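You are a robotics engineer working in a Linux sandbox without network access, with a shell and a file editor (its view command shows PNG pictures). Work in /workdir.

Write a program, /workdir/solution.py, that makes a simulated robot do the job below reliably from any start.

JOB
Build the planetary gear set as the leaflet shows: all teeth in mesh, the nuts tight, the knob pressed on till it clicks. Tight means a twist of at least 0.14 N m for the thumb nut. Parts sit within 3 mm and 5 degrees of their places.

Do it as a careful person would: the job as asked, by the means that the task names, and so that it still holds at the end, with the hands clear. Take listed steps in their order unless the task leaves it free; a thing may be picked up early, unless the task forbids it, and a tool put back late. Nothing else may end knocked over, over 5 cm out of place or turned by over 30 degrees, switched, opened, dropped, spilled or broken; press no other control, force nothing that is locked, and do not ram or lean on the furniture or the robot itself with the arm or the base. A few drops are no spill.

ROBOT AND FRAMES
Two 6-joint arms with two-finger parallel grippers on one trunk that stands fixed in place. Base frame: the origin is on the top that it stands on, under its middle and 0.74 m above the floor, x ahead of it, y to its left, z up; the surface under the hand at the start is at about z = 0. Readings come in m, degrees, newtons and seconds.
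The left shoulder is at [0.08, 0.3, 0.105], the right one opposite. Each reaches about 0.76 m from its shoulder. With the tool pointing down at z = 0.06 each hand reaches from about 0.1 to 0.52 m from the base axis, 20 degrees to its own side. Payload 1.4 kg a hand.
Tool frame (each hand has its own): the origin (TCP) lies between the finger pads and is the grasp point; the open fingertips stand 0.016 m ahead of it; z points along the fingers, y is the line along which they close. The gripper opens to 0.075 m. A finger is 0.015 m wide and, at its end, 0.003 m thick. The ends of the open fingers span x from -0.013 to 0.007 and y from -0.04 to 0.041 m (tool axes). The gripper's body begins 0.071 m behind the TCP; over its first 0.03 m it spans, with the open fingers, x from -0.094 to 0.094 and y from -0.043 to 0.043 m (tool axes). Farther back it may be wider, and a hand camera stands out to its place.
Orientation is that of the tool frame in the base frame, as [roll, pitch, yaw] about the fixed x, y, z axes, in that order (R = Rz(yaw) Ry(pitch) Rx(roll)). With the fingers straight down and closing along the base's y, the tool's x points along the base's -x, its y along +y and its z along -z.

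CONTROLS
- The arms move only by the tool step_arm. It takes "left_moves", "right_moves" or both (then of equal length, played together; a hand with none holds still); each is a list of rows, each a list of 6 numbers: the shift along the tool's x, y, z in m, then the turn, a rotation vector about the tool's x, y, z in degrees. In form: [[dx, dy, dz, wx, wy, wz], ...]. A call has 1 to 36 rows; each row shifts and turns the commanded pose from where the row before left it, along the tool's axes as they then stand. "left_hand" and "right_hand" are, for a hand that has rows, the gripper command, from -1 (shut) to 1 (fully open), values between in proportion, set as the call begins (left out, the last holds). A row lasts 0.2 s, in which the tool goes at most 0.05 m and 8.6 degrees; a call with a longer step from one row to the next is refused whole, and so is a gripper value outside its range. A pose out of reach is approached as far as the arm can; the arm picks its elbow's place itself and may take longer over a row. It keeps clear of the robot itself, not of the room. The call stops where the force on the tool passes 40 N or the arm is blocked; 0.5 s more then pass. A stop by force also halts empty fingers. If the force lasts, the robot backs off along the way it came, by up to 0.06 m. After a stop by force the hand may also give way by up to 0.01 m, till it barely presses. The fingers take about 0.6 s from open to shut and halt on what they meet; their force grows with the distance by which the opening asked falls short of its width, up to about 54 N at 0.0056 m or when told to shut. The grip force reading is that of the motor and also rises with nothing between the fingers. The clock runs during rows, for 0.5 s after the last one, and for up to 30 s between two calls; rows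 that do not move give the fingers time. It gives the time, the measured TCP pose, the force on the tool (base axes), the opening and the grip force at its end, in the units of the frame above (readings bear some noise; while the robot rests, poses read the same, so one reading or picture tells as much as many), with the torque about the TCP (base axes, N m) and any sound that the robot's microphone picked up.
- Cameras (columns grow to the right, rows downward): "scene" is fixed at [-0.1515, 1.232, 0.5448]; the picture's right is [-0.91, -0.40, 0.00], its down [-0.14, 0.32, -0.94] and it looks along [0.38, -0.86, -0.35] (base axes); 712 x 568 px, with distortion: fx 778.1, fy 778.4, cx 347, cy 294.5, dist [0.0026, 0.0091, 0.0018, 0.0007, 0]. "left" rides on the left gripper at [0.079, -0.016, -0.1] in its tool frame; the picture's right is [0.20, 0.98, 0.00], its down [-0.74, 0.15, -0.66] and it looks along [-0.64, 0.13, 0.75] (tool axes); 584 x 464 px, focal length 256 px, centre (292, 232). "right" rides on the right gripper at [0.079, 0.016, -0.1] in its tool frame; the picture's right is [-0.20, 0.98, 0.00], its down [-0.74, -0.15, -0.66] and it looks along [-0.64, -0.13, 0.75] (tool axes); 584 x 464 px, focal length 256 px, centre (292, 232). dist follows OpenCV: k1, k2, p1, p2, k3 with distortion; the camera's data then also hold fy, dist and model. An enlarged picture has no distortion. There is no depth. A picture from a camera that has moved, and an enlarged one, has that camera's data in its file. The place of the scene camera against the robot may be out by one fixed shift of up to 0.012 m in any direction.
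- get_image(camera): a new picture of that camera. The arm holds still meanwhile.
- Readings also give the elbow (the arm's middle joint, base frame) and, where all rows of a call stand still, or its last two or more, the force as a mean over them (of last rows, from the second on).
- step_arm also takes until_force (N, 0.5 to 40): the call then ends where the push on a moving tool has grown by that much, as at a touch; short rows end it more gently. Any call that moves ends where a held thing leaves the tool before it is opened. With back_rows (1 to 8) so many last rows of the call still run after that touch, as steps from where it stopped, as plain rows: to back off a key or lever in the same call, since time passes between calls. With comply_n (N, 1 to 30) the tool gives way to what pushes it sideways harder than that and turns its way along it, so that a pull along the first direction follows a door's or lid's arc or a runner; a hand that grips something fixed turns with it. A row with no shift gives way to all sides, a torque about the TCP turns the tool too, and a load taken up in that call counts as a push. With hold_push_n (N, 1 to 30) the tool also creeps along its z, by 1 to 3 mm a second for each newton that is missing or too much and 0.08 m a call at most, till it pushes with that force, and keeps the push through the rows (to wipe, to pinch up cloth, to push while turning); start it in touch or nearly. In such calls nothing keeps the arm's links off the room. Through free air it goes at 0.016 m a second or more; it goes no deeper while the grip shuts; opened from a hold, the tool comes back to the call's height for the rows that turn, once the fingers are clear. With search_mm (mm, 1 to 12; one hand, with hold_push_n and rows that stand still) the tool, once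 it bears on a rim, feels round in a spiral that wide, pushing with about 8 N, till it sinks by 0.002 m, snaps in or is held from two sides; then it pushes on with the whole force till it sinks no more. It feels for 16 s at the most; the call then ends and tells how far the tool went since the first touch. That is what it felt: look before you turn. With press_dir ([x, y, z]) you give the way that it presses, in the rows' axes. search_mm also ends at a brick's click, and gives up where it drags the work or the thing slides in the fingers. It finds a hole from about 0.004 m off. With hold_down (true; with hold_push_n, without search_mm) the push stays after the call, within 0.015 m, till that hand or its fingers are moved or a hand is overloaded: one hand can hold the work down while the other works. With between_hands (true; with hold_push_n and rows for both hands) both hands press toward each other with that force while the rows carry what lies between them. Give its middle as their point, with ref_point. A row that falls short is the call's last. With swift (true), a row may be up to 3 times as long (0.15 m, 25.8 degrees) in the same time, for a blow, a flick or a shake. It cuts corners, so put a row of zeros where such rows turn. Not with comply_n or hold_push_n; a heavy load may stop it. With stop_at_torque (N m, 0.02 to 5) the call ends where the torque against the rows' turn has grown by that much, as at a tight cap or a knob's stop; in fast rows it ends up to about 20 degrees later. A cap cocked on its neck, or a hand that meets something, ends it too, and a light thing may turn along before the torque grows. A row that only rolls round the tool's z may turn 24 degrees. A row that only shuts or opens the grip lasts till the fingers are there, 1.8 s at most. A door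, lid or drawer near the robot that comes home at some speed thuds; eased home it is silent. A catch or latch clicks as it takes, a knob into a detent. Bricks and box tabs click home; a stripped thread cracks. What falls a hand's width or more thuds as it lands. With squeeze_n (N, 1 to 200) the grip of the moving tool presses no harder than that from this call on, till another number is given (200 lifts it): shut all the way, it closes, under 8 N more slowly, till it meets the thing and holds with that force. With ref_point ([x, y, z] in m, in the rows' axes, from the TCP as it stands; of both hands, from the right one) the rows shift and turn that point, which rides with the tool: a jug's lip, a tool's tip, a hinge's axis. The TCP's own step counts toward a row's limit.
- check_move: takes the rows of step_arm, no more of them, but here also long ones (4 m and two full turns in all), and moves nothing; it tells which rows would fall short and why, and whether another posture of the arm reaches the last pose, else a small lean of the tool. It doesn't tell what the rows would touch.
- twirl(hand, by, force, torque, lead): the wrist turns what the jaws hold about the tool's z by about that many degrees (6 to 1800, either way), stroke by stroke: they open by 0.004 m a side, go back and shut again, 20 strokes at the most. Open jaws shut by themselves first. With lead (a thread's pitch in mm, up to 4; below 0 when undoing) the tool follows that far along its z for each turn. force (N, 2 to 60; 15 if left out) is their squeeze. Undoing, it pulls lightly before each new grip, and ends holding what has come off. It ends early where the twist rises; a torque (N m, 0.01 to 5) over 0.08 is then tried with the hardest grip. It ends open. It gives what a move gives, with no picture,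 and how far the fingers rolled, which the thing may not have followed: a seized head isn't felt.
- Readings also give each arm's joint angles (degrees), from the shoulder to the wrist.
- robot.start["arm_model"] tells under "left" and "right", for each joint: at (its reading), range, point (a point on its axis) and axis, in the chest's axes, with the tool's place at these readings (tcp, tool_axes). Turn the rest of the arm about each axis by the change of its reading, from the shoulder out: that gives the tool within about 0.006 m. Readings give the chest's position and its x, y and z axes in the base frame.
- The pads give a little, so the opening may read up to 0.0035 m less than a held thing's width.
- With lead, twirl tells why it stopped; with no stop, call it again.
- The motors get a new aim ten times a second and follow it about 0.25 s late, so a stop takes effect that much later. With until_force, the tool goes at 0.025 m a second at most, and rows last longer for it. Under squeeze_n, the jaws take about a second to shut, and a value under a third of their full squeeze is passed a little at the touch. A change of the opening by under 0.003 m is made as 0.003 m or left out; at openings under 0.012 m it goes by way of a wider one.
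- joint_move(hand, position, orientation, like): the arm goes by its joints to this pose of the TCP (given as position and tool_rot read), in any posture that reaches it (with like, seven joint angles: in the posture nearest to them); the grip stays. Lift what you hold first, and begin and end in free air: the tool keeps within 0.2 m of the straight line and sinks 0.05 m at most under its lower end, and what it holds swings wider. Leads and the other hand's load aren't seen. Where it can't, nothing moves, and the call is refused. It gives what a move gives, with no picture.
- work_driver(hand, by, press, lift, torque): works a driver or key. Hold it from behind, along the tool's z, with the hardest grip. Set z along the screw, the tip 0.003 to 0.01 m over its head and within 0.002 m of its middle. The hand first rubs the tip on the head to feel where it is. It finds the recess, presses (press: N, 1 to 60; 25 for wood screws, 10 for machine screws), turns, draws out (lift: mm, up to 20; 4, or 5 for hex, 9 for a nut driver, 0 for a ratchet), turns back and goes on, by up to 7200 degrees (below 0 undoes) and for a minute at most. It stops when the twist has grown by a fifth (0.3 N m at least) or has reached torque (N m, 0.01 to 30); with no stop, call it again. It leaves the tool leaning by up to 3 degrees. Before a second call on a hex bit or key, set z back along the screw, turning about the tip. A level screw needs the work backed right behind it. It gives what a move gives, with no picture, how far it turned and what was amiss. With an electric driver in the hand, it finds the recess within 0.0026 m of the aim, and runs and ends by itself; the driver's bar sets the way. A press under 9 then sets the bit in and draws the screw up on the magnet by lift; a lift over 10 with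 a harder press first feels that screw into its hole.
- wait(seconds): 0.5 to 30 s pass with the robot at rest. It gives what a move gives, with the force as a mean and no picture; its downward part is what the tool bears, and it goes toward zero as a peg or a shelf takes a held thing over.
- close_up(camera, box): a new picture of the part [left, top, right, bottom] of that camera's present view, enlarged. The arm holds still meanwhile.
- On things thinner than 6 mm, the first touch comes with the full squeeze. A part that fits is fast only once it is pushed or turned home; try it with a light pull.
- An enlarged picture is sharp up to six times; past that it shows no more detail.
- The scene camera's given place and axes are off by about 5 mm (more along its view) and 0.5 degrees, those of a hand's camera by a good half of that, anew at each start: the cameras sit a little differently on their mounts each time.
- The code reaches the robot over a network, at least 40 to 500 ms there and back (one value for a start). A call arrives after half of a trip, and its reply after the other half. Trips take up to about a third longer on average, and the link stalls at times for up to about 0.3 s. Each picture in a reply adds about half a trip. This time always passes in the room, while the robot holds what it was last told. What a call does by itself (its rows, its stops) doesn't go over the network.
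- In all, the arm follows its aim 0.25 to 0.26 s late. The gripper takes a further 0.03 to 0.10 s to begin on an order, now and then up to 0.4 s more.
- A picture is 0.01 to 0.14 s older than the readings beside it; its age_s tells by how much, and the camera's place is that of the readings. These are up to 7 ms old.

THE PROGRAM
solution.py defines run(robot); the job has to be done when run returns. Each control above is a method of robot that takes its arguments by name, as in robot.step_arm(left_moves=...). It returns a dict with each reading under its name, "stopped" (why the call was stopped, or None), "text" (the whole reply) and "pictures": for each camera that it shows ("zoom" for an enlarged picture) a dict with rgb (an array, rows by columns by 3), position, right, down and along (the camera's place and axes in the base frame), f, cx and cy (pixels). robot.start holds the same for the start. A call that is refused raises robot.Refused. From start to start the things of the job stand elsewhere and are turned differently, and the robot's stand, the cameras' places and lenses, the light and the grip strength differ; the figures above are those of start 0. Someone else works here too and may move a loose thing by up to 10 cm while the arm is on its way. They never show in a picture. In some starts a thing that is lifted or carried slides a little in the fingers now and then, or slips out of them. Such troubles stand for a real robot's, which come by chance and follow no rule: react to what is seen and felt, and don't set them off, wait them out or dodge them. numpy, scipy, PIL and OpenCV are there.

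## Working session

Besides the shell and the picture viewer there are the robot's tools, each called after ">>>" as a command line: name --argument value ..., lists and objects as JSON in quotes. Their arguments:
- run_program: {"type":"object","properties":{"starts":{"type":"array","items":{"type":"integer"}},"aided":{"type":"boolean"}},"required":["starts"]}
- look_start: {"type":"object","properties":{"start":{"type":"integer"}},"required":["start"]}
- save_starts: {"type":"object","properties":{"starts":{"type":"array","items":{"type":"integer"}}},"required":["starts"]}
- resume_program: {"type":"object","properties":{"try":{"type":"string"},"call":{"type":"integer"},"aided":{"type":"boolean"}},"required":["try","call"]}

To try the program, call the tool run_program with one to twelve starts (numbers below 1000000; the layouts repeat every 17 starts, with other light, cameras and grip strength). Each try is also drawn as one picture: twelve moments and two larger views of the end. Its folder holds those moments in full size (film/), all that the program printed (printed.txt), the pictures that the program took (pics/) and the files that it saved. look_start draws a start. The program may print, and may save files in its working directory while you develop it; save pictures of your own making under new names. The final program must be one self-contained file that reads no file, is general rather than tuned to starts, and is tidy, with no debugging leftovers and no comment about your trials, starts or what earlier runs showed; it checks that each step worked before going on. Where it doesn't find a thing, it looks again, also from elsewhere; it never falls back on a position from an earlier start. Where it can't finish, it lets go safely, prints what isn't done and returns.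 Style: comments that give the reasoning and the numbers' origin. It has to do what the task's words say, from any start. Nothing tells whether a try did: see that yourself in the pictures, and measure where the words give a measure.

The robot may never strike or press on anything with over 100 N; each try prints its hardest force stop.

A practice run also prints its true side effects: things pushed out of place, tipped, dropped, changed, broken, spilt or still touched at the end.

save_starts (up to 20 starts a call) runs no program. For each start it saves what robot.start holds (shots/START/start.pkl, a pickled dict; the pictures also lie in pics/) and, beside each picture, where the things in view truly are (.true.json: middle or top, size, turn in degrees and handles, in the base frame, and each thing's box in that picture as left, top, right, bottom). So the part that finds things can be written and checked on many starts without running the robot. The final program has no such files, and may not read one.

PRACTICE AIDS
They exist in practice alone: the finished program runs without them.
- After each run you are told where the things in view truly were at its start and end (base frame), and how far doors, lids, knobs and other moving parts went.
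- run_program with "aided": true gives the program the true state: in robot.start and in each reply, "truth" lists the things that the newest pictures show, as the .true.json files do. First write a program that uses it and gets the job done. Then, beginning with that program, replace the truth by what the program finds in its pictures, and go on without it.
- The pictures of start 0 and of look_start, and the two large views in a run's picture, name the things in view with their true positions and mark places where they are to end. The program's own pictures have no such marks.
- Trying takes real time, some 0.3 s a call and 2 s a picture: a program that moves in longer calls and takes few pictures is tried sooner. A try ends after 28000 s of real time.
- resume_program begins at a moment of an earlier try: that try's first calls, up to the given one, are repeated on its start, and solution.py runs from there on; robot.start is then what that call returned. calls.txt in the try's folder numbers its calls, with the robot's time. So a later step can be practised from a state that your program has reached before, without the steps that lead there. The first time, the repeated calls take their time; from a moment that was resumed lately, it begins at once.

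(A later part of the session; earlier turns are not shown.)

View /workdir/dev/m0.png

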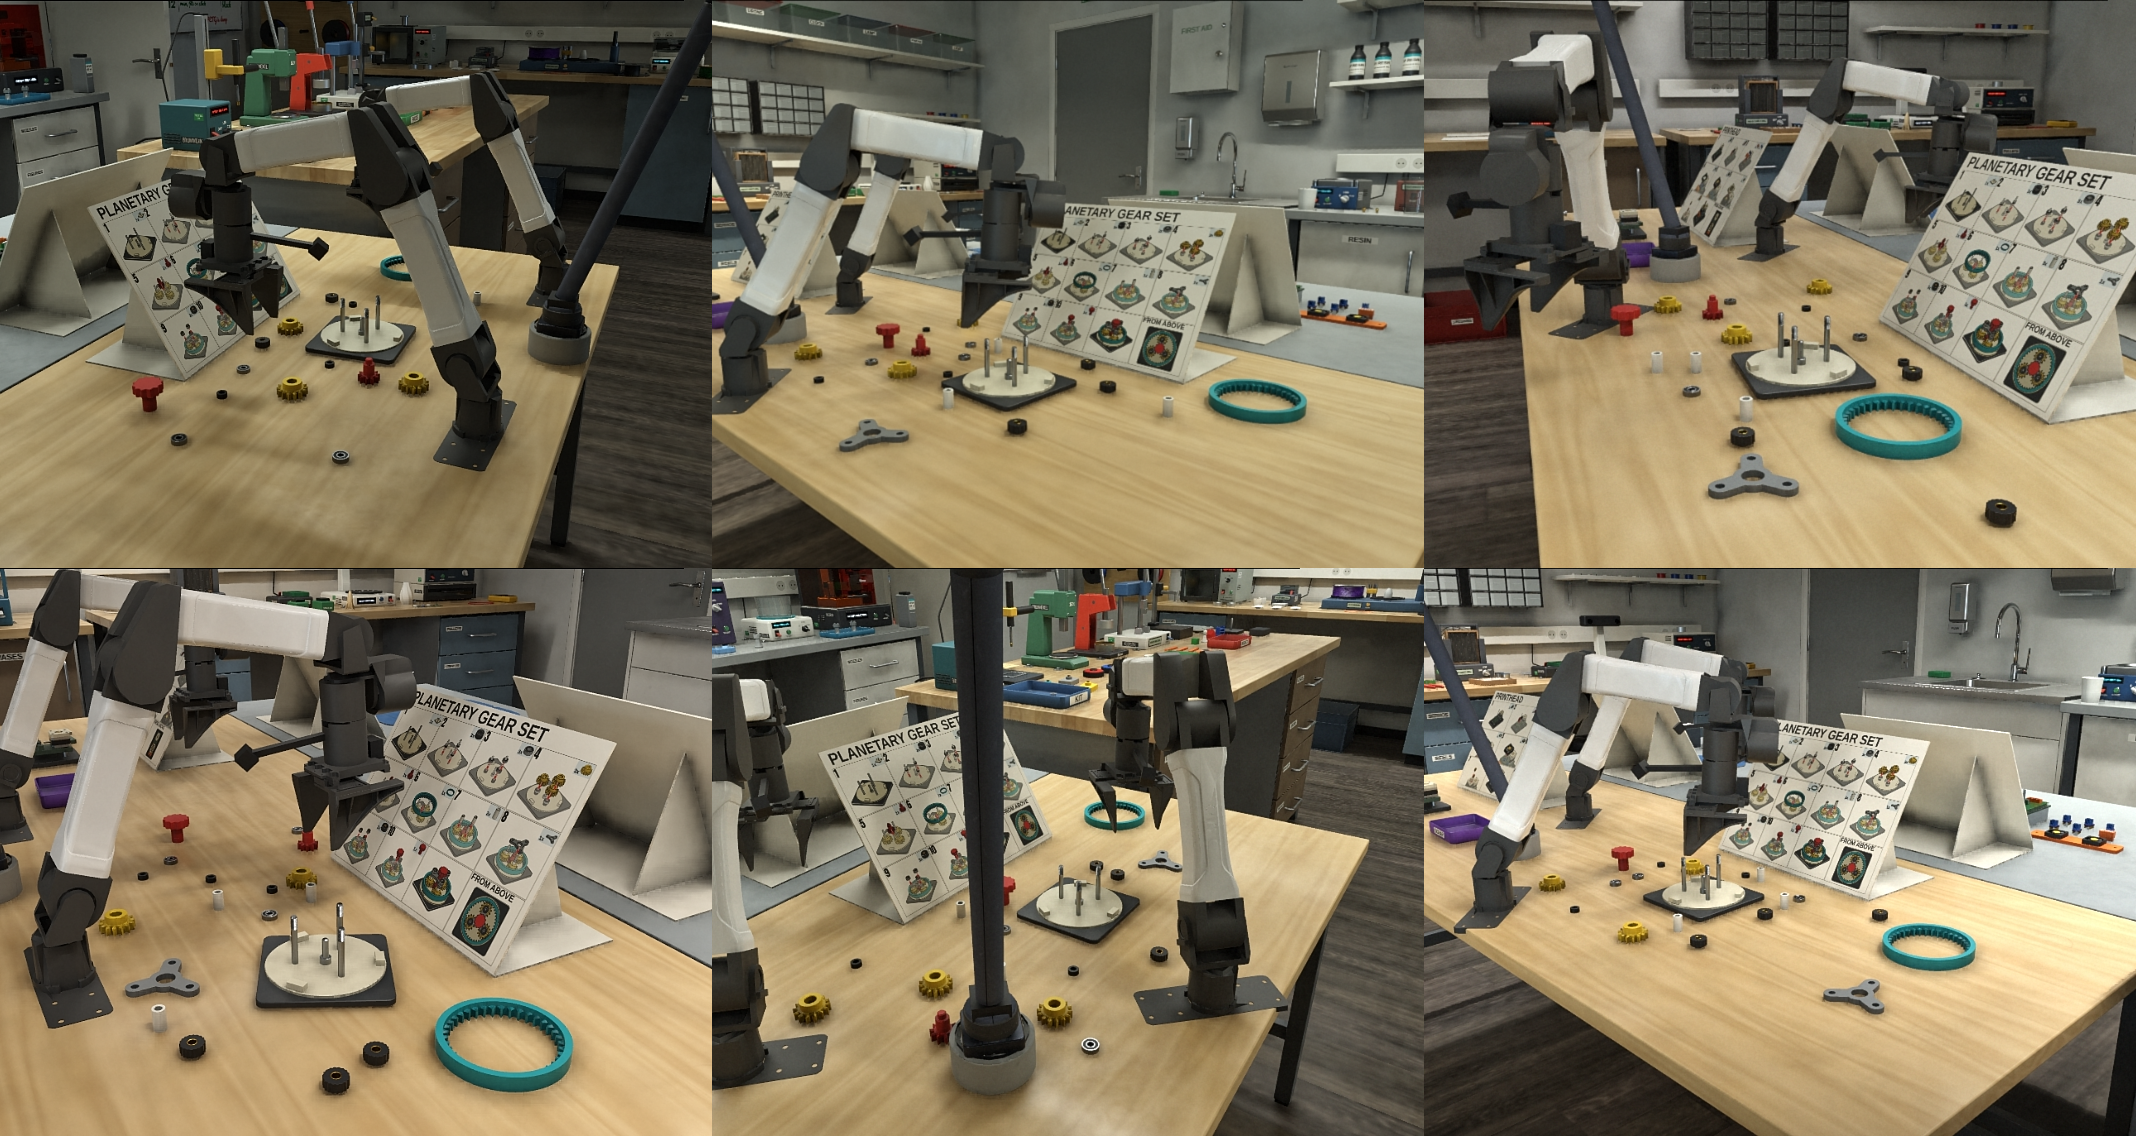

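View /workdir/dev/m6.png

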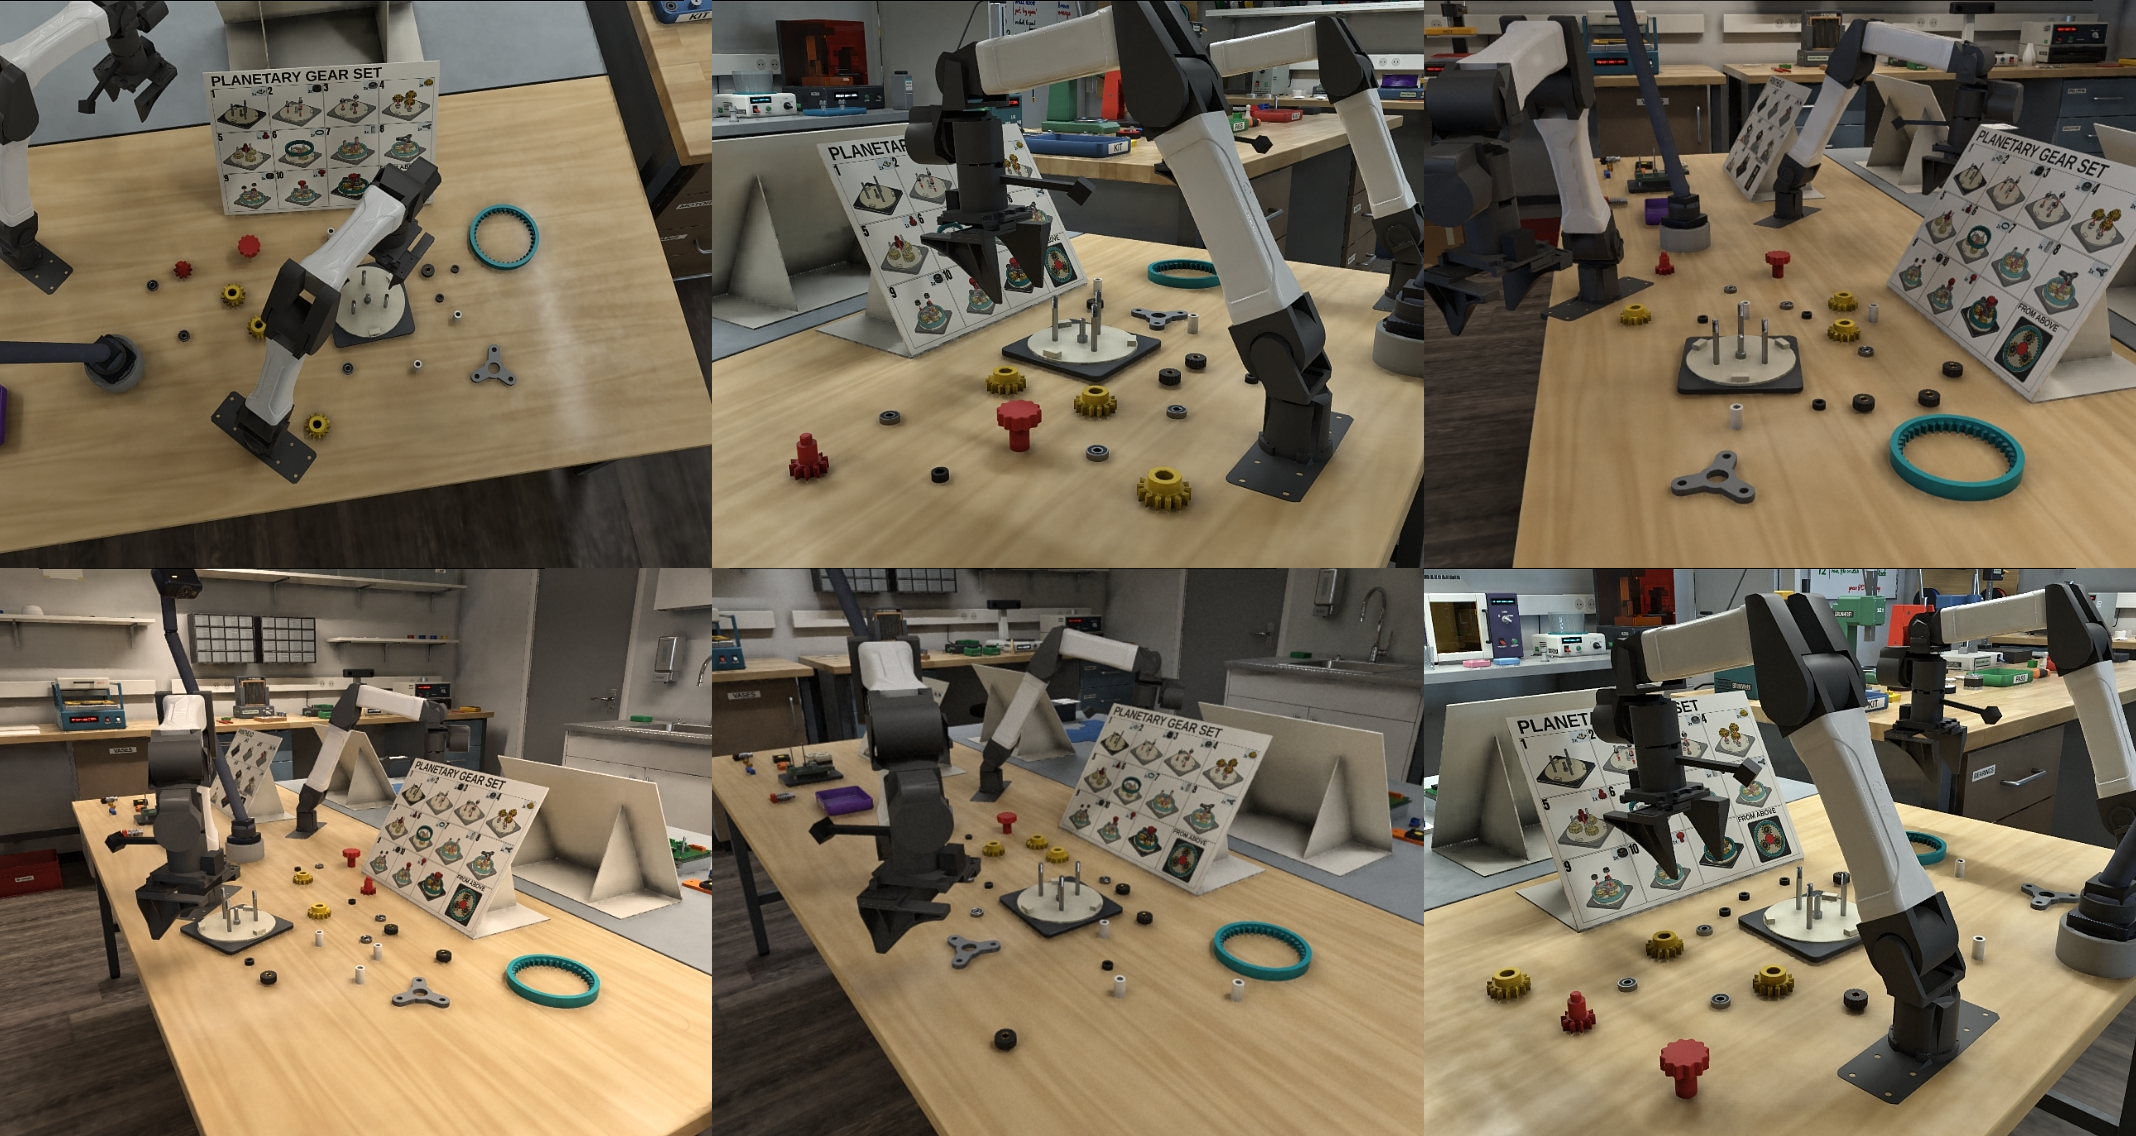

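View /workdir/dev/m12.png

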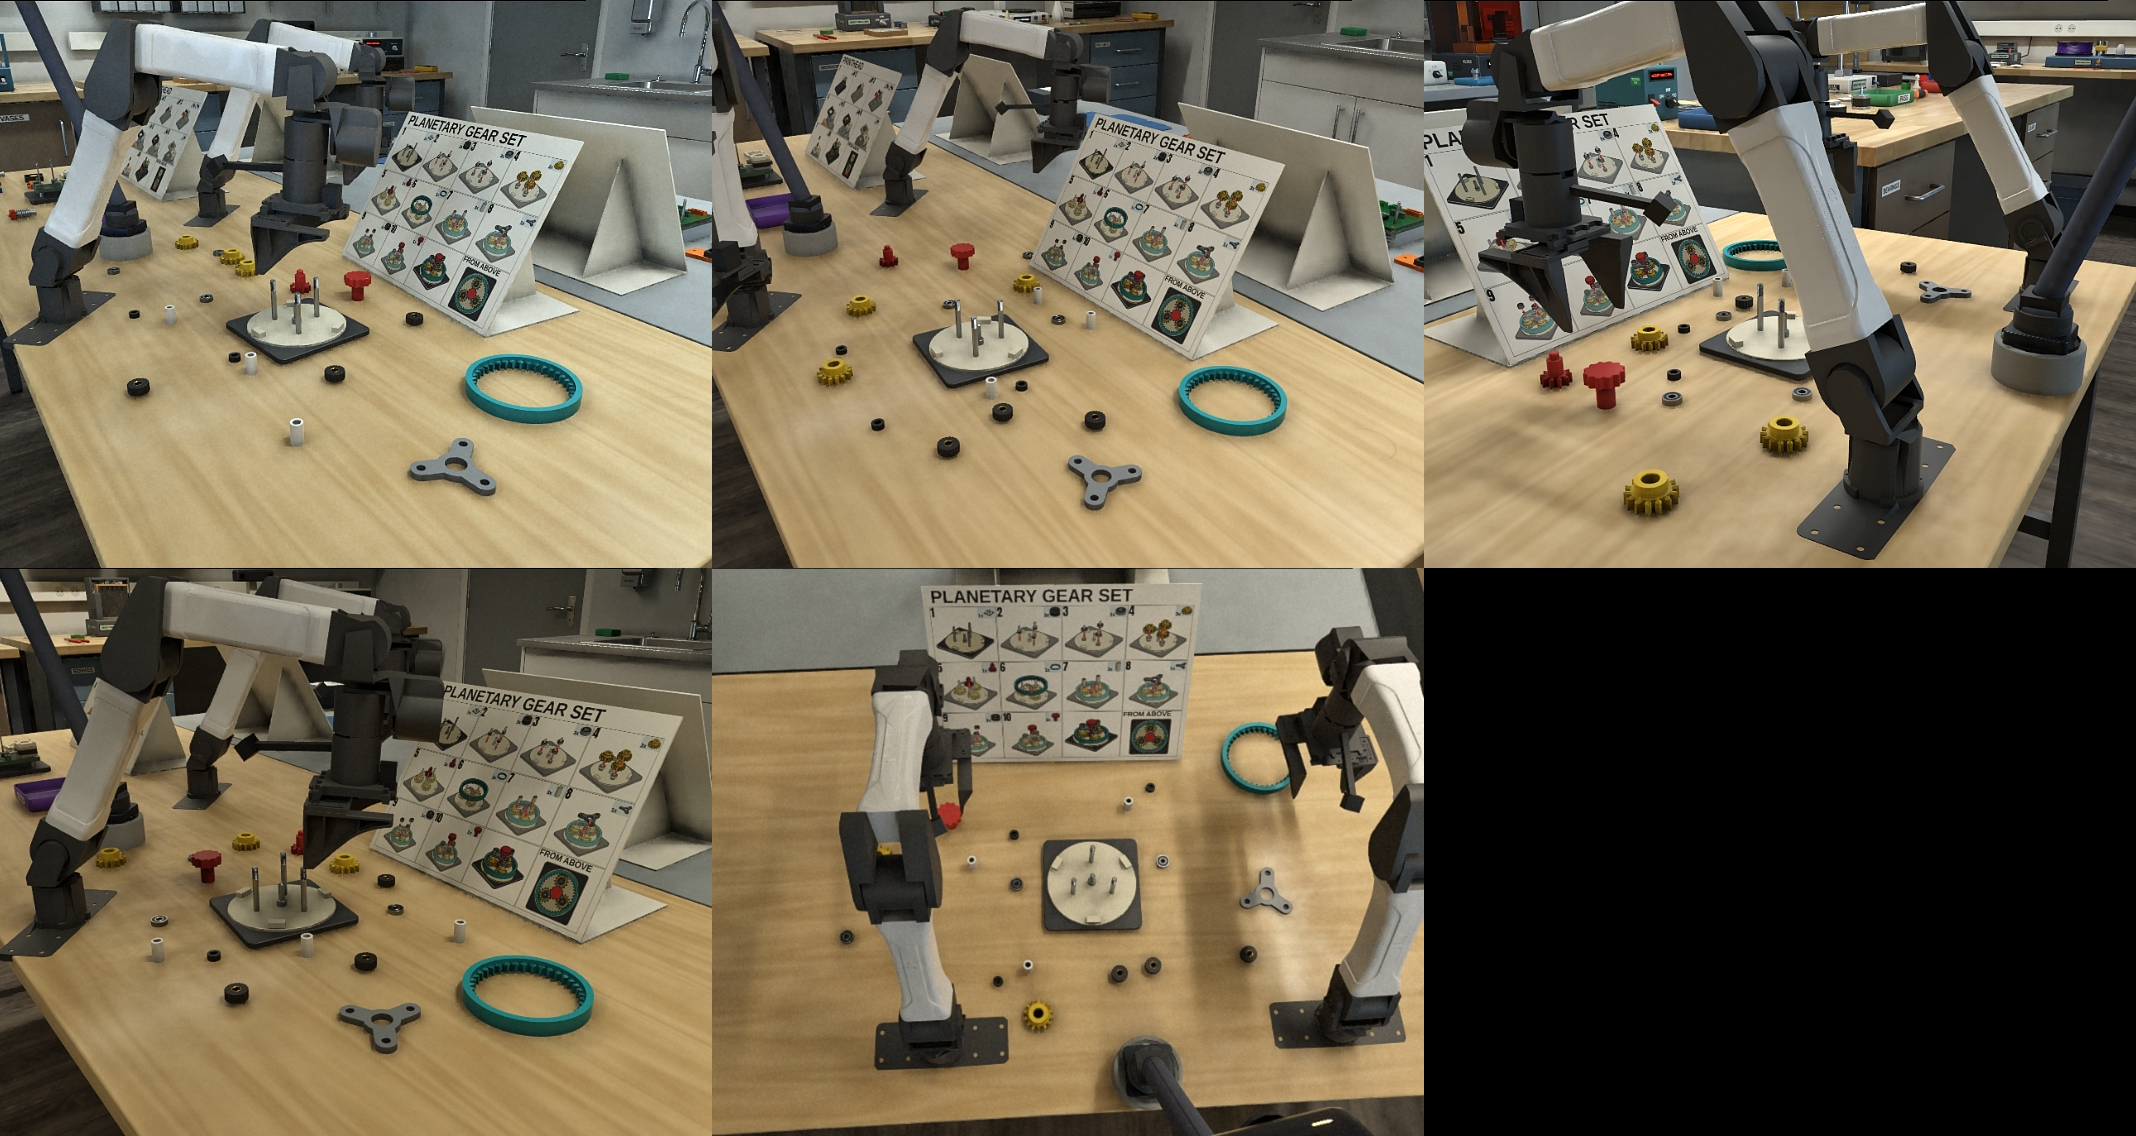

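```bash
cd /workdir; cat > solution.py <<'E'
import numpy as np, time
def run(robot):
    print([m for m in dir(robot) if not m.startswith('_')])
    for b in ([205,15,355,135],[345,15,495,135],[235,85,365,195],[355,85,485,195],[320,255,445,375]):
        r=robot.close_up(camera='scene',box=b)
        print(r['text'])
        print({c:{a:(v.shape if a=='rgb' else v) for a,v in p.items()} for c,p in r['pictures'].items()})
        print(r.get('truth'))
    print(robot.start.get('truth'))
E
```

```text
(no output)
```

>>> run_program --starts '[16]' --aided true

```text
start 16: the program ran to its end; ended at 1 s after 5 calls; force stops 0; side effects: none; picture: runs/003_start16/film.png
truly, at the start (base frame, m): gear stand middle [0.301, 0.058, 0.038], turned -92.0 degrees; short spacer middle [0.395, 0.181, 0.004], turned -153.0 degrees; sealed bearing middle [0.334, -0.063, 0.004], turned 50.0 degrees; sun gear middle [0.475, 0.407, 0.019], turned 38.0 degrees; long spacer middle [0.167, 0.166, 0.013], turned 92.0 degrees; short spacer middle [0.472, -0.056, 0.004], turned -159.0 degrees; sealed bearing middle [0.307, 0.18, 0.004], turned 63.0 degrees; ring gear middle [0.52, -0.254, 0.009], turned 27.0 degrees; planet gear middle [0.093, 0.153, 0.011], turned 153.0 degrees; long spacer middle [0.439, -0.014, 0.013], turned -154.0 degrees; short spacer middle [0.148, 0.214, 0.004], turned 166.0 degrees; sealed bearing middle [0.232, 0.452, 0.004], turned 173.0 degrees; planet gear middle [0.361, 0.404, 0.011], turned -79.0 degrees; long spacer middle [0.345, 0.251, 0.013], turned 161.0 degrees; carrier plate middle [0.278, -0.227, 0.004], turned -101.0 degrees; thumb nut middle [0.15, 0.025, 0.007], turned -111.0 degrees
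truly, at the end (base frame, m): gear stand middle [0.301, 0.058, 0.038], turned -92.0 degrees; short spacer middle [0.395, 0.181, 0.004], turned -153.0 degrees; sealed bearing middle [0.334, -0.063, 0.004], turned 50.0 degrees; sun gear middle [0.475, 0.407, 0.019], turned 38.0 degrees; long spacer middle [0.167, 0.166, 0.013], turned 92.0 degrees; short spacer middle [0.472, -0.056, 0.004], turned -159.0 degrees; sealed bearing middle [0.307, 0.18, 0.004], turned 63.0 degrees; ring gear middle [0.52, -0.254, 0.009], turned 27.0 degrees; planet gear middle [0.093, 0.153, 0.011], turned 153.0 degrees; long spacer middle [0.439, -0.014, 0.013], turned -154.0 degrees; short spacer middle [0.148, 0.214, 0.004], turned 166.0 degrees; sealed bearing middle [0.232, 0.452, 0.004], turned 173.0 degrees; planet gear middle [0.361, 0.404, 0.011], turned -79.0 degrees; long spacer middle [0.345, 0.251, 0.013], turned 161.0 degrees; carrier plate middle [0.278, -0.227, 0.004], turned -101.0 degrees; thumb nut middle [0.15, 0.025, 0.007], turned -111.0 degrees
 [0.084, 0.076, 0.008], 'yaw': -101.0, 'tilt': 0, 'foot_top_z': [0.0, 0.008]}, {'name': 'thumb nut', 'centre': [0.15, 0.025, 0.007], 'size': [0.026, 0.026, 0.014], 'yaw': -111.0, 'tilt': 0, 'foot_top_z': [0.0, 0.014]}]
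[{'name': 'gear stand', 'centre': [0.301, 0.058, 0.038], 'size': [0.156, 0.156, 0.076], 'yaw': -92.0, 'tilt': 0, 'foot_top_z': [0.0, 0.076]}, {'name': 'short spacer', 'centre': [0.395, 0.181, 0.004], 'size': [0.016, 0.015, 0.008], 'yaw': -153.0, 'tilt': 0, 'foot_top_z': [0.0, 0.008]}, {'name': 'sealed bearing', 'centre': [0.334, -0.063, 0.004], 'size': [0.022, 0.022, 0.007], 'yaw': 50.0, 'tilt': 0, 'foot_top_z': [0.0, 0.007]}, {'name': 'sun gear', 'centre': [0.475, 0.407, 0.019], 'size': [0.035, 0.034, 0.038], 'yaw': 38.0, 'tilt': 0, 'foot_top_z': [0.0, 0.038]}, {'name': 'long spacer', 'centre': [0.167, 0.166, 0.013], 'size': [0.015, 0.014, 0.026], 'yaw': 92.0, 'tilt': 0, 'foot_top_z': [0.0, 0.026]}, {'name': 'short spacer', 'centre': [0.472, -0.056, 0.004], 'size': [0.016, 0.015, 0.008], 'yaw': -159.0, 'tilt': 0, 'foot_top_z': [0.0, 0.008]}, {'name': 'sealed bearing', 'centre': [0.307, 0.18, 0.004], 'size': [0.022, 0.022, 0.007], 'yaw': 63.0, 'tilt': 0, 'foot_top_z': [0.0, 0.007]}, {'name': 'ring gear', 'centre': [0.52, -0.254, 0.009], 'size': [0.135, 0.136, 0.017], 'yaw': 27.0, 'tilt': 0, 'foot_top_z': [0.0, 0.017]}, {'name': 'planet gear', 'centre': [0.093, 0.153, 0.011], 'size': [0.047, 0.046, 0.022], 'yaw': 153.0, 'tilt': 0, 'foot_top_z': [0.0, 0.022]}, {'name': 'long spacer', 'centre': [0.439, -0.014, 0.013], 'size': [0.015, 0.014, 0.026], 'yaw': -154.0, 'tilt': 0, 'foot_top_z': [0.0, 0.026]}, {'name': 'short spacer', 'centre': [0.148, 0.214, 0.004], 'size': [0.016, 0.015, 0.008], 'yaw': 166.0, 'tilt': 0, 'foot_top_z': [0.0, 0.008]}, {'name': 'sealed bearing', 'centre': [0.232, 0.452, 0.004], 'size': [0.022, 0.022, 0.007], 'yaw': 173.0, 'tilt': 0, 'foot_top_z': [0.0, 0.007]}, {'name': 'planet gear', 'centre': [0.361, 0.404, 0.011], 'size': [0.047, 0.046, 0.022], 'yaw':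 -79.0, 'tilt': 0, 'foot_top_z': [0.0, 0.022]}, {'name': 'long spacer', 'centre': [0.345, 0.251, 0.013], 'size': [0.015, 0.014, 0.026], 'yaw': 161.0, 'tilt': 0, 'foot_top_z': [0.0, 0.026]}, {'name': 'carrier plate', 'centre': [0.278, -0.227, 0.004], 'size': [0.084, 0.076, 0.008], 'yaw': -101.0, 'tilt': 0, 'foot_top_z': [0.0, 0.008]}, {'name': 'thumb nut', 'centre': [0.15, 0.025, 0.007], 'size': [0.026, 0.026, 0.014], 'yaw': -111.0, 'tilt': 0, 'foot_top_z': [0.0, 0.014]}]
```

```bash
cd /workdir; ls -R runs/003_start16; cut -c1-600 runs/003_start16/printed.txt | head -30; cat runs/003_start16/calls.txt; python3 -c "
import cv2,glob,numpy as np
fs=sorted(glob.glob('runs/003_start16/pics/*zoom*.png'))
for f in fs: print(f,cv2.imread(f).shape)
"
```

```text
runs/003_start16:
calls.txt
film
film.png
pics
printed.txt
solution.py

runs/003_start16/film:
00_0s.png
01_0s.png
02_0s.png
03_0s.png
04_0s.png
05_0s.png
06_1s.png
07_1s.png
08_1s.png
09_1s.png
10_1s.png
11_1s.png

runs/003_start16/pics:
000_left.json
000_left.png
000_right.json
000_right.png
000_scene.json
000_scene.png
001_zoom.json
001_zoom.png
002_zoom.json
002_zoom.png
003_zoom.json
003_zoom.png
004_zoom.json
004_zoom.png
005_zoom.json
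005_zoom.png
['Refused', 'start']
4.74 times; it has an f, cx and cy of its own
{'zoom': {'position': array([-0.0869,  0.1409,  1.0792]), 'right': array([-0.0517, -0.9987,  0.    ]), 'down': array([-0.9294,  0.0481, -0.3658]), 'along': array([ 0.3653, -0.0189, -0.9307]), 'f': 3330.9, 'cx': 674.2, 'cy': 1327.3, 'age_s': 0.1, 'rgb': (571, 712, 3)}}
[{'name': 'gear stand', 'centre': [0.301, 0.058, 0.038], 'size': [0.156, 0.156, 0.076], 'yaw': -92.0, 'tilt': 0, 'foot_top_z': [0.0, 0.076]}, {'name': 'short spacer', 'centre': [0.395, 0.181, 0.004], 'size': [0.016, 0.015, 0.008], 'yaw': -153.0, 'tilt': 0, 'foot_top_z': [0.0, 0.008]}, {'name': 'sealed bearing', 'centre': [0.334, -0.063, 0.004], 'size': [0.022, 0.022, 0.007], 'yaw': 50.0, 'tilt': 0, 'foot_top_z': [0.0, 0.007]}, {'name': 'sun gear', 'centre': [0.475, 0.407, 0.019], 'size': [0.035, 0.034, 0.038], 'yaw': 38.0, 'tilt': 0, 'foot_top_z': [0.0, 0.038]}, {'name': 'long spacer', 'centre
4.74 times; it has an f, cx and cy of its own
{'zoom': {'position': array([-0.0869,  0.1409,  1.0792]), 'right': array([-0.0517, -0.9987,  0.    ]), 'down': array([-0.9294,  0.0481, -0.3658]), 'along': array([ 0.3653, -0.0189, -0.9307]), 'f': 3332.8, 'cx': 9.7, 'cy': 1327.6, 'age_s': 0.076, 'rgb': (571, 712, 3)}}
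[{'name': 'gear stand', 'centre': [0.301, 0.058, 0.038], 'size': [0.156, 0.156, 0.076], 'yaw': -92.0, 'tilt': 0, 'foot_top_z': [0.0, 0.076]}, {'name': 'short spacer', 'centre': [0.395, 0.181, 0.004], 'size': [0.016, 0.015, 0.008], 'yaw': -153.0, 'tilt': 0, 'foot_top_z': [0.0, 0.008]}, {'name': 'sealed bearing', 'centre': [0.334, -0.063, 0.004], 'size': [0.022, 0.022, 0.007], 'yaw': 50.0, 'tilt': 0, 'foot_top_z': [0.0, 0.007]}, {'name': 'sun gear', 'centre': [0.475, 0.407, 0.019], 'size': [0.035, 0.034, 0.038], 'yaw': 38.0, 'tilt': 0, 'foot_top_z': [0.0, 0.038]}, {'name': 'long spacer', 'centre
5.18 times; it has an f, cx and cy of its own
{'zoom': {'position': array([-0.0869,  0.1409,  1.0792]), 'right': array([-0.0517, -0.9987,  0.    ]), 'down': array([-0.9294,  0.0481, -0.3658]), 'along': array([ 0.3653, -0.0189, -0.9307]), 'f': 3639.2, 'cx': 599.8, 'cy': 1086.3, 'age_s': 0.066, 'rgb': (571, 712, 3)}}
[{'name': 'gear stand', 'centre': [0.301, 0.058, 0.038], 'size': [0.156, 0.156, 0.076], 'yaw': -92.0, 'tilt': 0, 'foot_top_z': [0.0, 0.076]}, {'name': 'short spacer', 'centre': [0.395, 0.181, 0.004], 'size': [0.016, 0.015, 0.008], 'yaw': -153.0, 'tilt': 0, 'foot_top_z': [0.0, 0.008]}, {'name': 'sealed bearing', 'centre': [0.334, -0.063, 0.004], 'size': [0.022, 0.022, 0.007], 'yaw': 50.0, 'tilt': 0, 'foot_top_z': [0.0, 0.007]}, {'name': 'sun gear', 'centre': [0.475, 0.407, 0.019], 'size': [0.035, 0.034, 0.038], 'yaw': 38.0, 'tilt': 0, 'foot_top_z': [0.0, 0.038]}, {'name': 'long spacer', 'centre
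5.18 times; it has an f, cx and cy of its own
{'zoom': {'position': array([-0.0869,  0.1409,  1.0792]), 'right': array([-0.0517, -0.9987,  0.    ]), 'down': array([-0.9294,  0.0481, -0.3658]), 'along': array([ 0.3653, -0.0189, -0.9307]), 'f': 3639.2, 'cx': -22.1, 'cy': 1086.3, 'age_s': 0.109, 'rgb': (571, 712, 3)}}
[{'name': 'gear stand', 'centre': [0.301, 0.058, 0.038], 'size': [0.156, 0.156, 0.076], 'yaw': -92.0, 'tilt': 0, 'foot_top_z': [0.0, 0.076]}, {'name': 'short spacer', 'centre': [0.395, 0.181, 0.004], 'size': [0.016, 0.015, 0.008], 'yaw': -153.0, 'tilt': 0, 'foot_top_z': [0.0, 0.008]}, {'name': 'sealed bearing', 'centre': [0.334, -0.063, 0.004], 'size': [0.022, 0.022, 0.007], 'yaw': 50.0, 'tilt': 0, 'foot_top_z': [0.0, 0.007]}, {'name': 'sun gear', 'centre': [0.475, 0.407, 0.019], 'size': [0.035, 0.034, 0.038], 'yaw': 38.0, 'tilt': 0, 'foot_top_z': [0.0, 0.038]}, {'name': 'long spacer', 'centre
4.76 times; it has an f, cx and cy of its own
{'zoom': {'position': array([-0.0869,  0.1409,  1.0792]), 'right': array([-0.0517, -0.9987,  0.    ]), 'down': array([-0.9294,  0.0481, -0.3658]), 'along': array([ 0.3653, -0.0189, -0.9307]), 'f': 3343.0, 'cx': 187.0, 'cy': 188.1, 'age_s': 0.075, 'rgb': (571, 712, 3)}}
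[{'name': 'gear stand', 'centre': [0.301, 0.058, 0.038], 'size': [0.156, 0.156, 0.076], 'yaw': -92.0, 'tilt': 0, 'foot_top_z': [0.0, 0.076]}, {'name': 'short spacer', 'centre': [0.395, 0.181, 0.004], 'size': [0.016, 0.015, 0.008], 'yaw': -153.0, 'tilt': 0, 'foot_top_z': [0.0, 0.008]}, {'name': 'sealed bearing', 'centre': [0.334, -0.063, 0.004], 'size': [0.022, 0.022, 0.007], 'yaw': 50.0, 'tilt': 0, 'foot_top_z': [0.0, 0.007]}, {'name': 'sun gear', 'centre': [0.475, 0.407, 0.019], 'size': [0.035, 0.034, 0.038], 'yaw': 38.0, 'tilt': 0, 'foot_top_z': [0.0, 0.038]}, {'name': 'long spacer', 'centre
[{'name': 'gear stand', 'centre': [0.301, 0.058, 0.038], 'size': [0.156, 0.156, 0.076], 'yaw': -92.0, 'tilt': 0, 'foot_top_z': [0.0, 0.076]}, {'name': 'short spacer', 'centre': [0.395, 0.181, 0.004], 'size': [0.016, 0.015, 0.008], 'yaw': -153.0, 'tilt': 0, 'foot_top_z': [0.0, 0.008]}, {'name': 'sealed bearing', 'centre': [0.334, -0.063, 0.004], 'size': [0.022, 0.022, 0.007], 'yaw': 50.0, 'tilt': 0, 'foot_top_z': [0.0, 0.007]}, {'name': 'sun gear', 'centre': [0.475, 0.407, 0.019], 'size': [0.035, 0.034, 0.038], 'yaw': 38.0, 'tilt': 0, 'foot_top_z': [0.0, 0.038]}, {'name': 'long spacer', 'centre
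1 0.1 s close_up
2 0.2 s close_up
3 0.4 s close_up
4 0.5 s close_up
5 0.6 s close_up
runs/003_start16/pics/001_zoom.png (571, 712, 3)
runs/003_start16/pics/002_zoom.png (571, 712, 3)
runs/003_start16/pics/003_zoom.png (571, 712, 3)
runs/003_start16/pics/004_zoom.png (571, 712, 3)
runs/003_start16/pics/005_zoom.png (571, 712, 3)
```

```bash
cd /workdir; python3 -c "
import cv2,glob,numpy as np
fs=sorted(glob.glob('runs/003_start16/pics/*zoom*.png'))
a=[cv2.imread(f) for f in fs]
cv2.imwrite('dev/a.png',np.vstack([np.hstack(a[:2]),np.hstack(a[2:4])]))
"
```

```text
(no output)
```

View /workdir/dev/a.png

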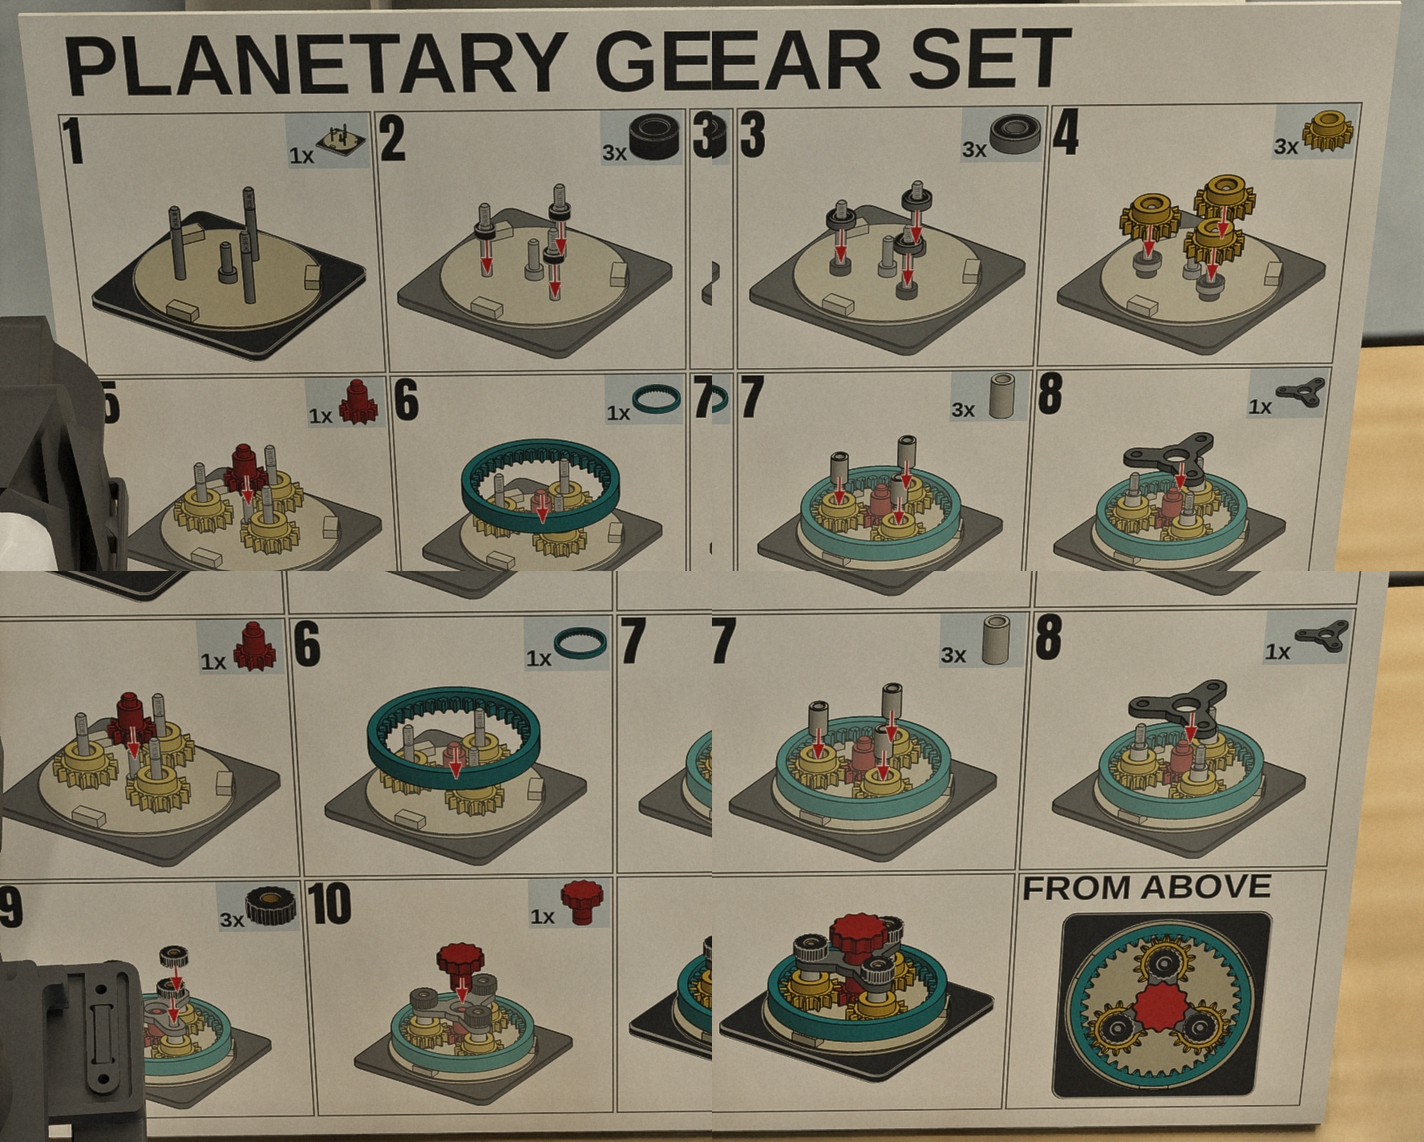

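View /workdir/runs/003_start16/film.png

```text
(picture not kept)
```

```bash
cd /workdir; cat > solution.py <<'E'
import numpy as np, time, os
from scipy.spatial.transform import Rotation as Rot
def run(robot):
    print(os.getcwd(), os.listdir('.'), os.path.exists('/workdir/dev'), os.cpu_count())
    def show(tag,r,t0):
        print(tag, 'wall %.2f'%(time.time()-t0),'t',r['t'],r['left_position'],r['left_tool_rot'],r['left_force'],r['left_joint angles'],r['stopped'],list(r.get('pictures',{})))
    def st(tag,**k):
        t0=time.time(); r=robot.step_arm(**k); show(tag,r,t0); return r
    r=st('zero',left_moves=[[0]*6]); print(r['text']); print(r.keys())
    st('zero',left_moves=[[0]*6])
    st('up',left_moves=[[0,0,-0.02,0,0,0]]*3)
    st('zero',left_moves=[[0]*6]*3)
    for i in range(8): st('x+1',left_moves=[[0.001,0,0,0,0,0]])
    for i in range(8): st('x-1',left_moves=[[-0.001,0,0,0,0,0]])
    for i in range(8): st('y+1',left_moves=[[0,0.001,0,0,0,0]])
    for i in range(8): st('y-1',left_moves=[[0,-0.001,0,0,0,0]])
    for i in range(8): st('z+1',left_moves=[[0,0,0.001,0,0,0]])
    for i in range(8): st('z-1',left_moves=[[0,0,-0.001,0,0,0]])
    t0=time.time(); r=robot.check_move(left_moves=[[0.1,-0.24,0,0,0,0],[-0.4,0,0,0,0,0]]); print(r, time.time()-t0)
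    st('go',left_moves=[[0.01,-0.024,0,0,0,0]]*10)
    t0=time.time(); r=robot.get_image(camera='left'); print(r['text'],time.time()-t0)
    t0=time.time(); r=robot.close_up(camera='left',box=[150,0,450,240]); print(r['text'],time.time()-t0)
    t0=time.time(); r=robot.wait(seconds=10); print(r['text'],time.time()-t0)
    t0=time.time(); r=robot.joint_move(hand='left',position=[0.3,0.2,0.2],orientation=[180,0,180]); print(r['text'],time.time()-t0)
E
```

```text
(no output)
```

>>> run_program --starts '[16]'

```text
start 16: the program crashed; ended at 54 s after 58 calls; force stops 0; side effects: none; picture: runs/004_start16/film.png
truly, at the start (base frame, m): gear stand middle [0.301, 0.058, 0.038], turned -92.0 degrees; short spacer middle [0.395, 0.181, 0.004], turned -153.0 degrees; sealed bearing middle [0.334, -0.063, 0.004], turned 50.0 degrees; sun gear middle [0.475, 0.407, 0.019], turned 38.0 degrees; long spacer middle [0.167, 0.166, 0.013], turned 92.0 degrees; short spacer middle [0.472, -0.056, 0.004], turned -159.0 degrees; sealed bearing middle [0.307, 0.18, 0.004], turned 63.0 degrees; ring gear middle [0.52, -0.254, 0.009], turned 27.0 degrees; planet gear middle [0.093, 0.153, 0.011], turned 153.0 degrees; long spacer middle [0.439, -0.014, 0.013], turned -154.0 degrees; short spacer middle [0.148, 0.214, 0.004], turned 166.0 degrees; sealed bearing middle [0.232, 0.452, 0.004], turned 173.0 degrees; planet gear middle [0.361, 0.404, 0.011], turned -79.0 degrees; long spacer middle [0.345, 0.251, 0.013], turned 161.0 degrees; carrier plate middle [0.278, -0.227, 0.004], turned -101.0 degrees; thumb nut middle [0.15, 0.025, 0.007], turned -111.0 degrees
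truly, at the end (base frame, m): gear stand middle [0.301, 0.058, 0.038], turned -92.0 degrees; short spacer middle [0.395, 0.181, 0.004], turned -153.0 degrees; sealed bearing middle [0.334, -0.063, 0.004], turned 50.0 degrees; planet gear middle [0.253, 0.365, 0.011], turned 57.0 degrees; sun gear middle [0.475, 0.407, 0.019], turned 38.0 degrees; long spacer middle [0.167, 0.166, 0.013], turned 92.0 degrees; short spacer middle [0.472, -0.056, 0.004], turned -159.0 degrees; sealed bearing middle [0.307, 0.18, 0.004], turned 63.0 degrees; ring gear middle [0.52, -0.254, 0.009], turned 27.0 degrees; planet gear middle [0.093, 0.153, 0.011], turned 153.0 degrees; short spacer middle [0.148, 0.214, 0.004], turned 166.0 degrees; sealed bearing middle [0.232, 0.452, 0.004], turned 173.0 degrees; planet gear middle [0.361, 0.404, 0.011], turned -79.0 degrees; long spacer middle [0.345, 0.251, 0.013], turned 161.0 degrees; carrier plate middle [0.278, -0.227, 0.004], turned -101.0 degrees; thumb nut middle [0.15, 0.025, 0.007], turned -111.0 degrees
0.1] [0.4, 26.3, 0.0, 67.6, 87.0, 89.8, 0.4] None []
z-1 wall 0.34 t 39.9 [0.3967, 0.2973, 0.1455] [-179.8, -1.2, -180.0] [-5.2, -0.4, -2.8] [0.3, 26.3, 0.0, 67.6, 87.3, 89.8, 0.3] None []
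z-1 wall 0.34 t 40.6 [0.3966, 0.2971, 0.1468] [-179.8, -1.1, -180.0] [-0.2, -0.3, -0.8] [0.3, 26.3, 0.0, 67.3, 87.5, 89.8, 0.4] None []
{'stopped': None, 'text': 'left hand would fall short: row 2 (row 2: joint 4 at its end (1 is at the shoulder); short by 0.38 m and 0.0 degrees; no clear posture reaches the last pose from here)', 'left hand would fall short': 'row 2 (row 2: joint 4 at its end (1 is at the shoulder); short by 0.38 m and 0.0 degrees; no clear posture reaches the last pose from here)', 'pictures': {}} 0.09580159187316895
go wall 1.13 t 43.2 [0.2956, 0.0571, 0.1512] [-179.3, -1.2, 179.9] [-2.3, 2.5, -0.8] [40.4, 23.2, 0.0, 70.8, 86.4, 88.7, 40.3] None []
taken 0.759483814239502
1.93 times; it has an f, cx and cy of its own 0.40782690048217773
t: 54.0
left_position: [0.2958, 0.057, 0.1513]
left_tool_rot: [-179.3, -1.1, 179.9]
left_force: [-1.0, 0.1, -0.2]
left_mean force: [-1.0, 0.96, -0.57]
left_wrist_torque: [-0.04, 0.02, -0.01]
left_grip_width: 0.0749
left_grip_force: 0.1
left_joint angles: [40.4, 23.2, 0.0, 70.8, 86.4, 88.7, 40.3]
left_elbow: [0.1539, 0.22, 0.348]
right_position: [0.3979, -0.2974, 0.1208]
right_tool_rot: [179.9, -1.6, 179.6]
right_force: [0.2, -0.8, -0.5]
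right_mean force: [0.02, 0.09, 0.02]
right_wrist_torque: [0.01, 0.01, -0.01]
right_grip_width: 0.0749
right_grip_force: 0.1
right_joint angles: [0.3, 26.3, 0.0, 73.4, 81.9, 89.9, 0.7]
right_elbow: [0.1971, -0.299, 0.342]
chest position: [-0.0001, 0.0001, 0.105]
chest axes: [[1.0, 0.0, 0.0], [0.0, 1.0, 0.0], [0.0, 0.0, 1.0]] 4.18015456199646
Traceback (most recent call last):
  File "solution.py", line 24, in run
    t0=time.time(); r=robot.joint_move(hand='left',position=[0.3,0.2,0.2],orientation=[180,0,180]); print(r['text'],time.time()-t0)
                      ~~~~~~~~~~~~~~~~^^^^^^^^^^^^^^^^^^^^^^^^^^^^^^^^^^^^^^^^^^^^^^^^^^^^^^^^^^^^
Refused: it found no way there; nothing moved
```

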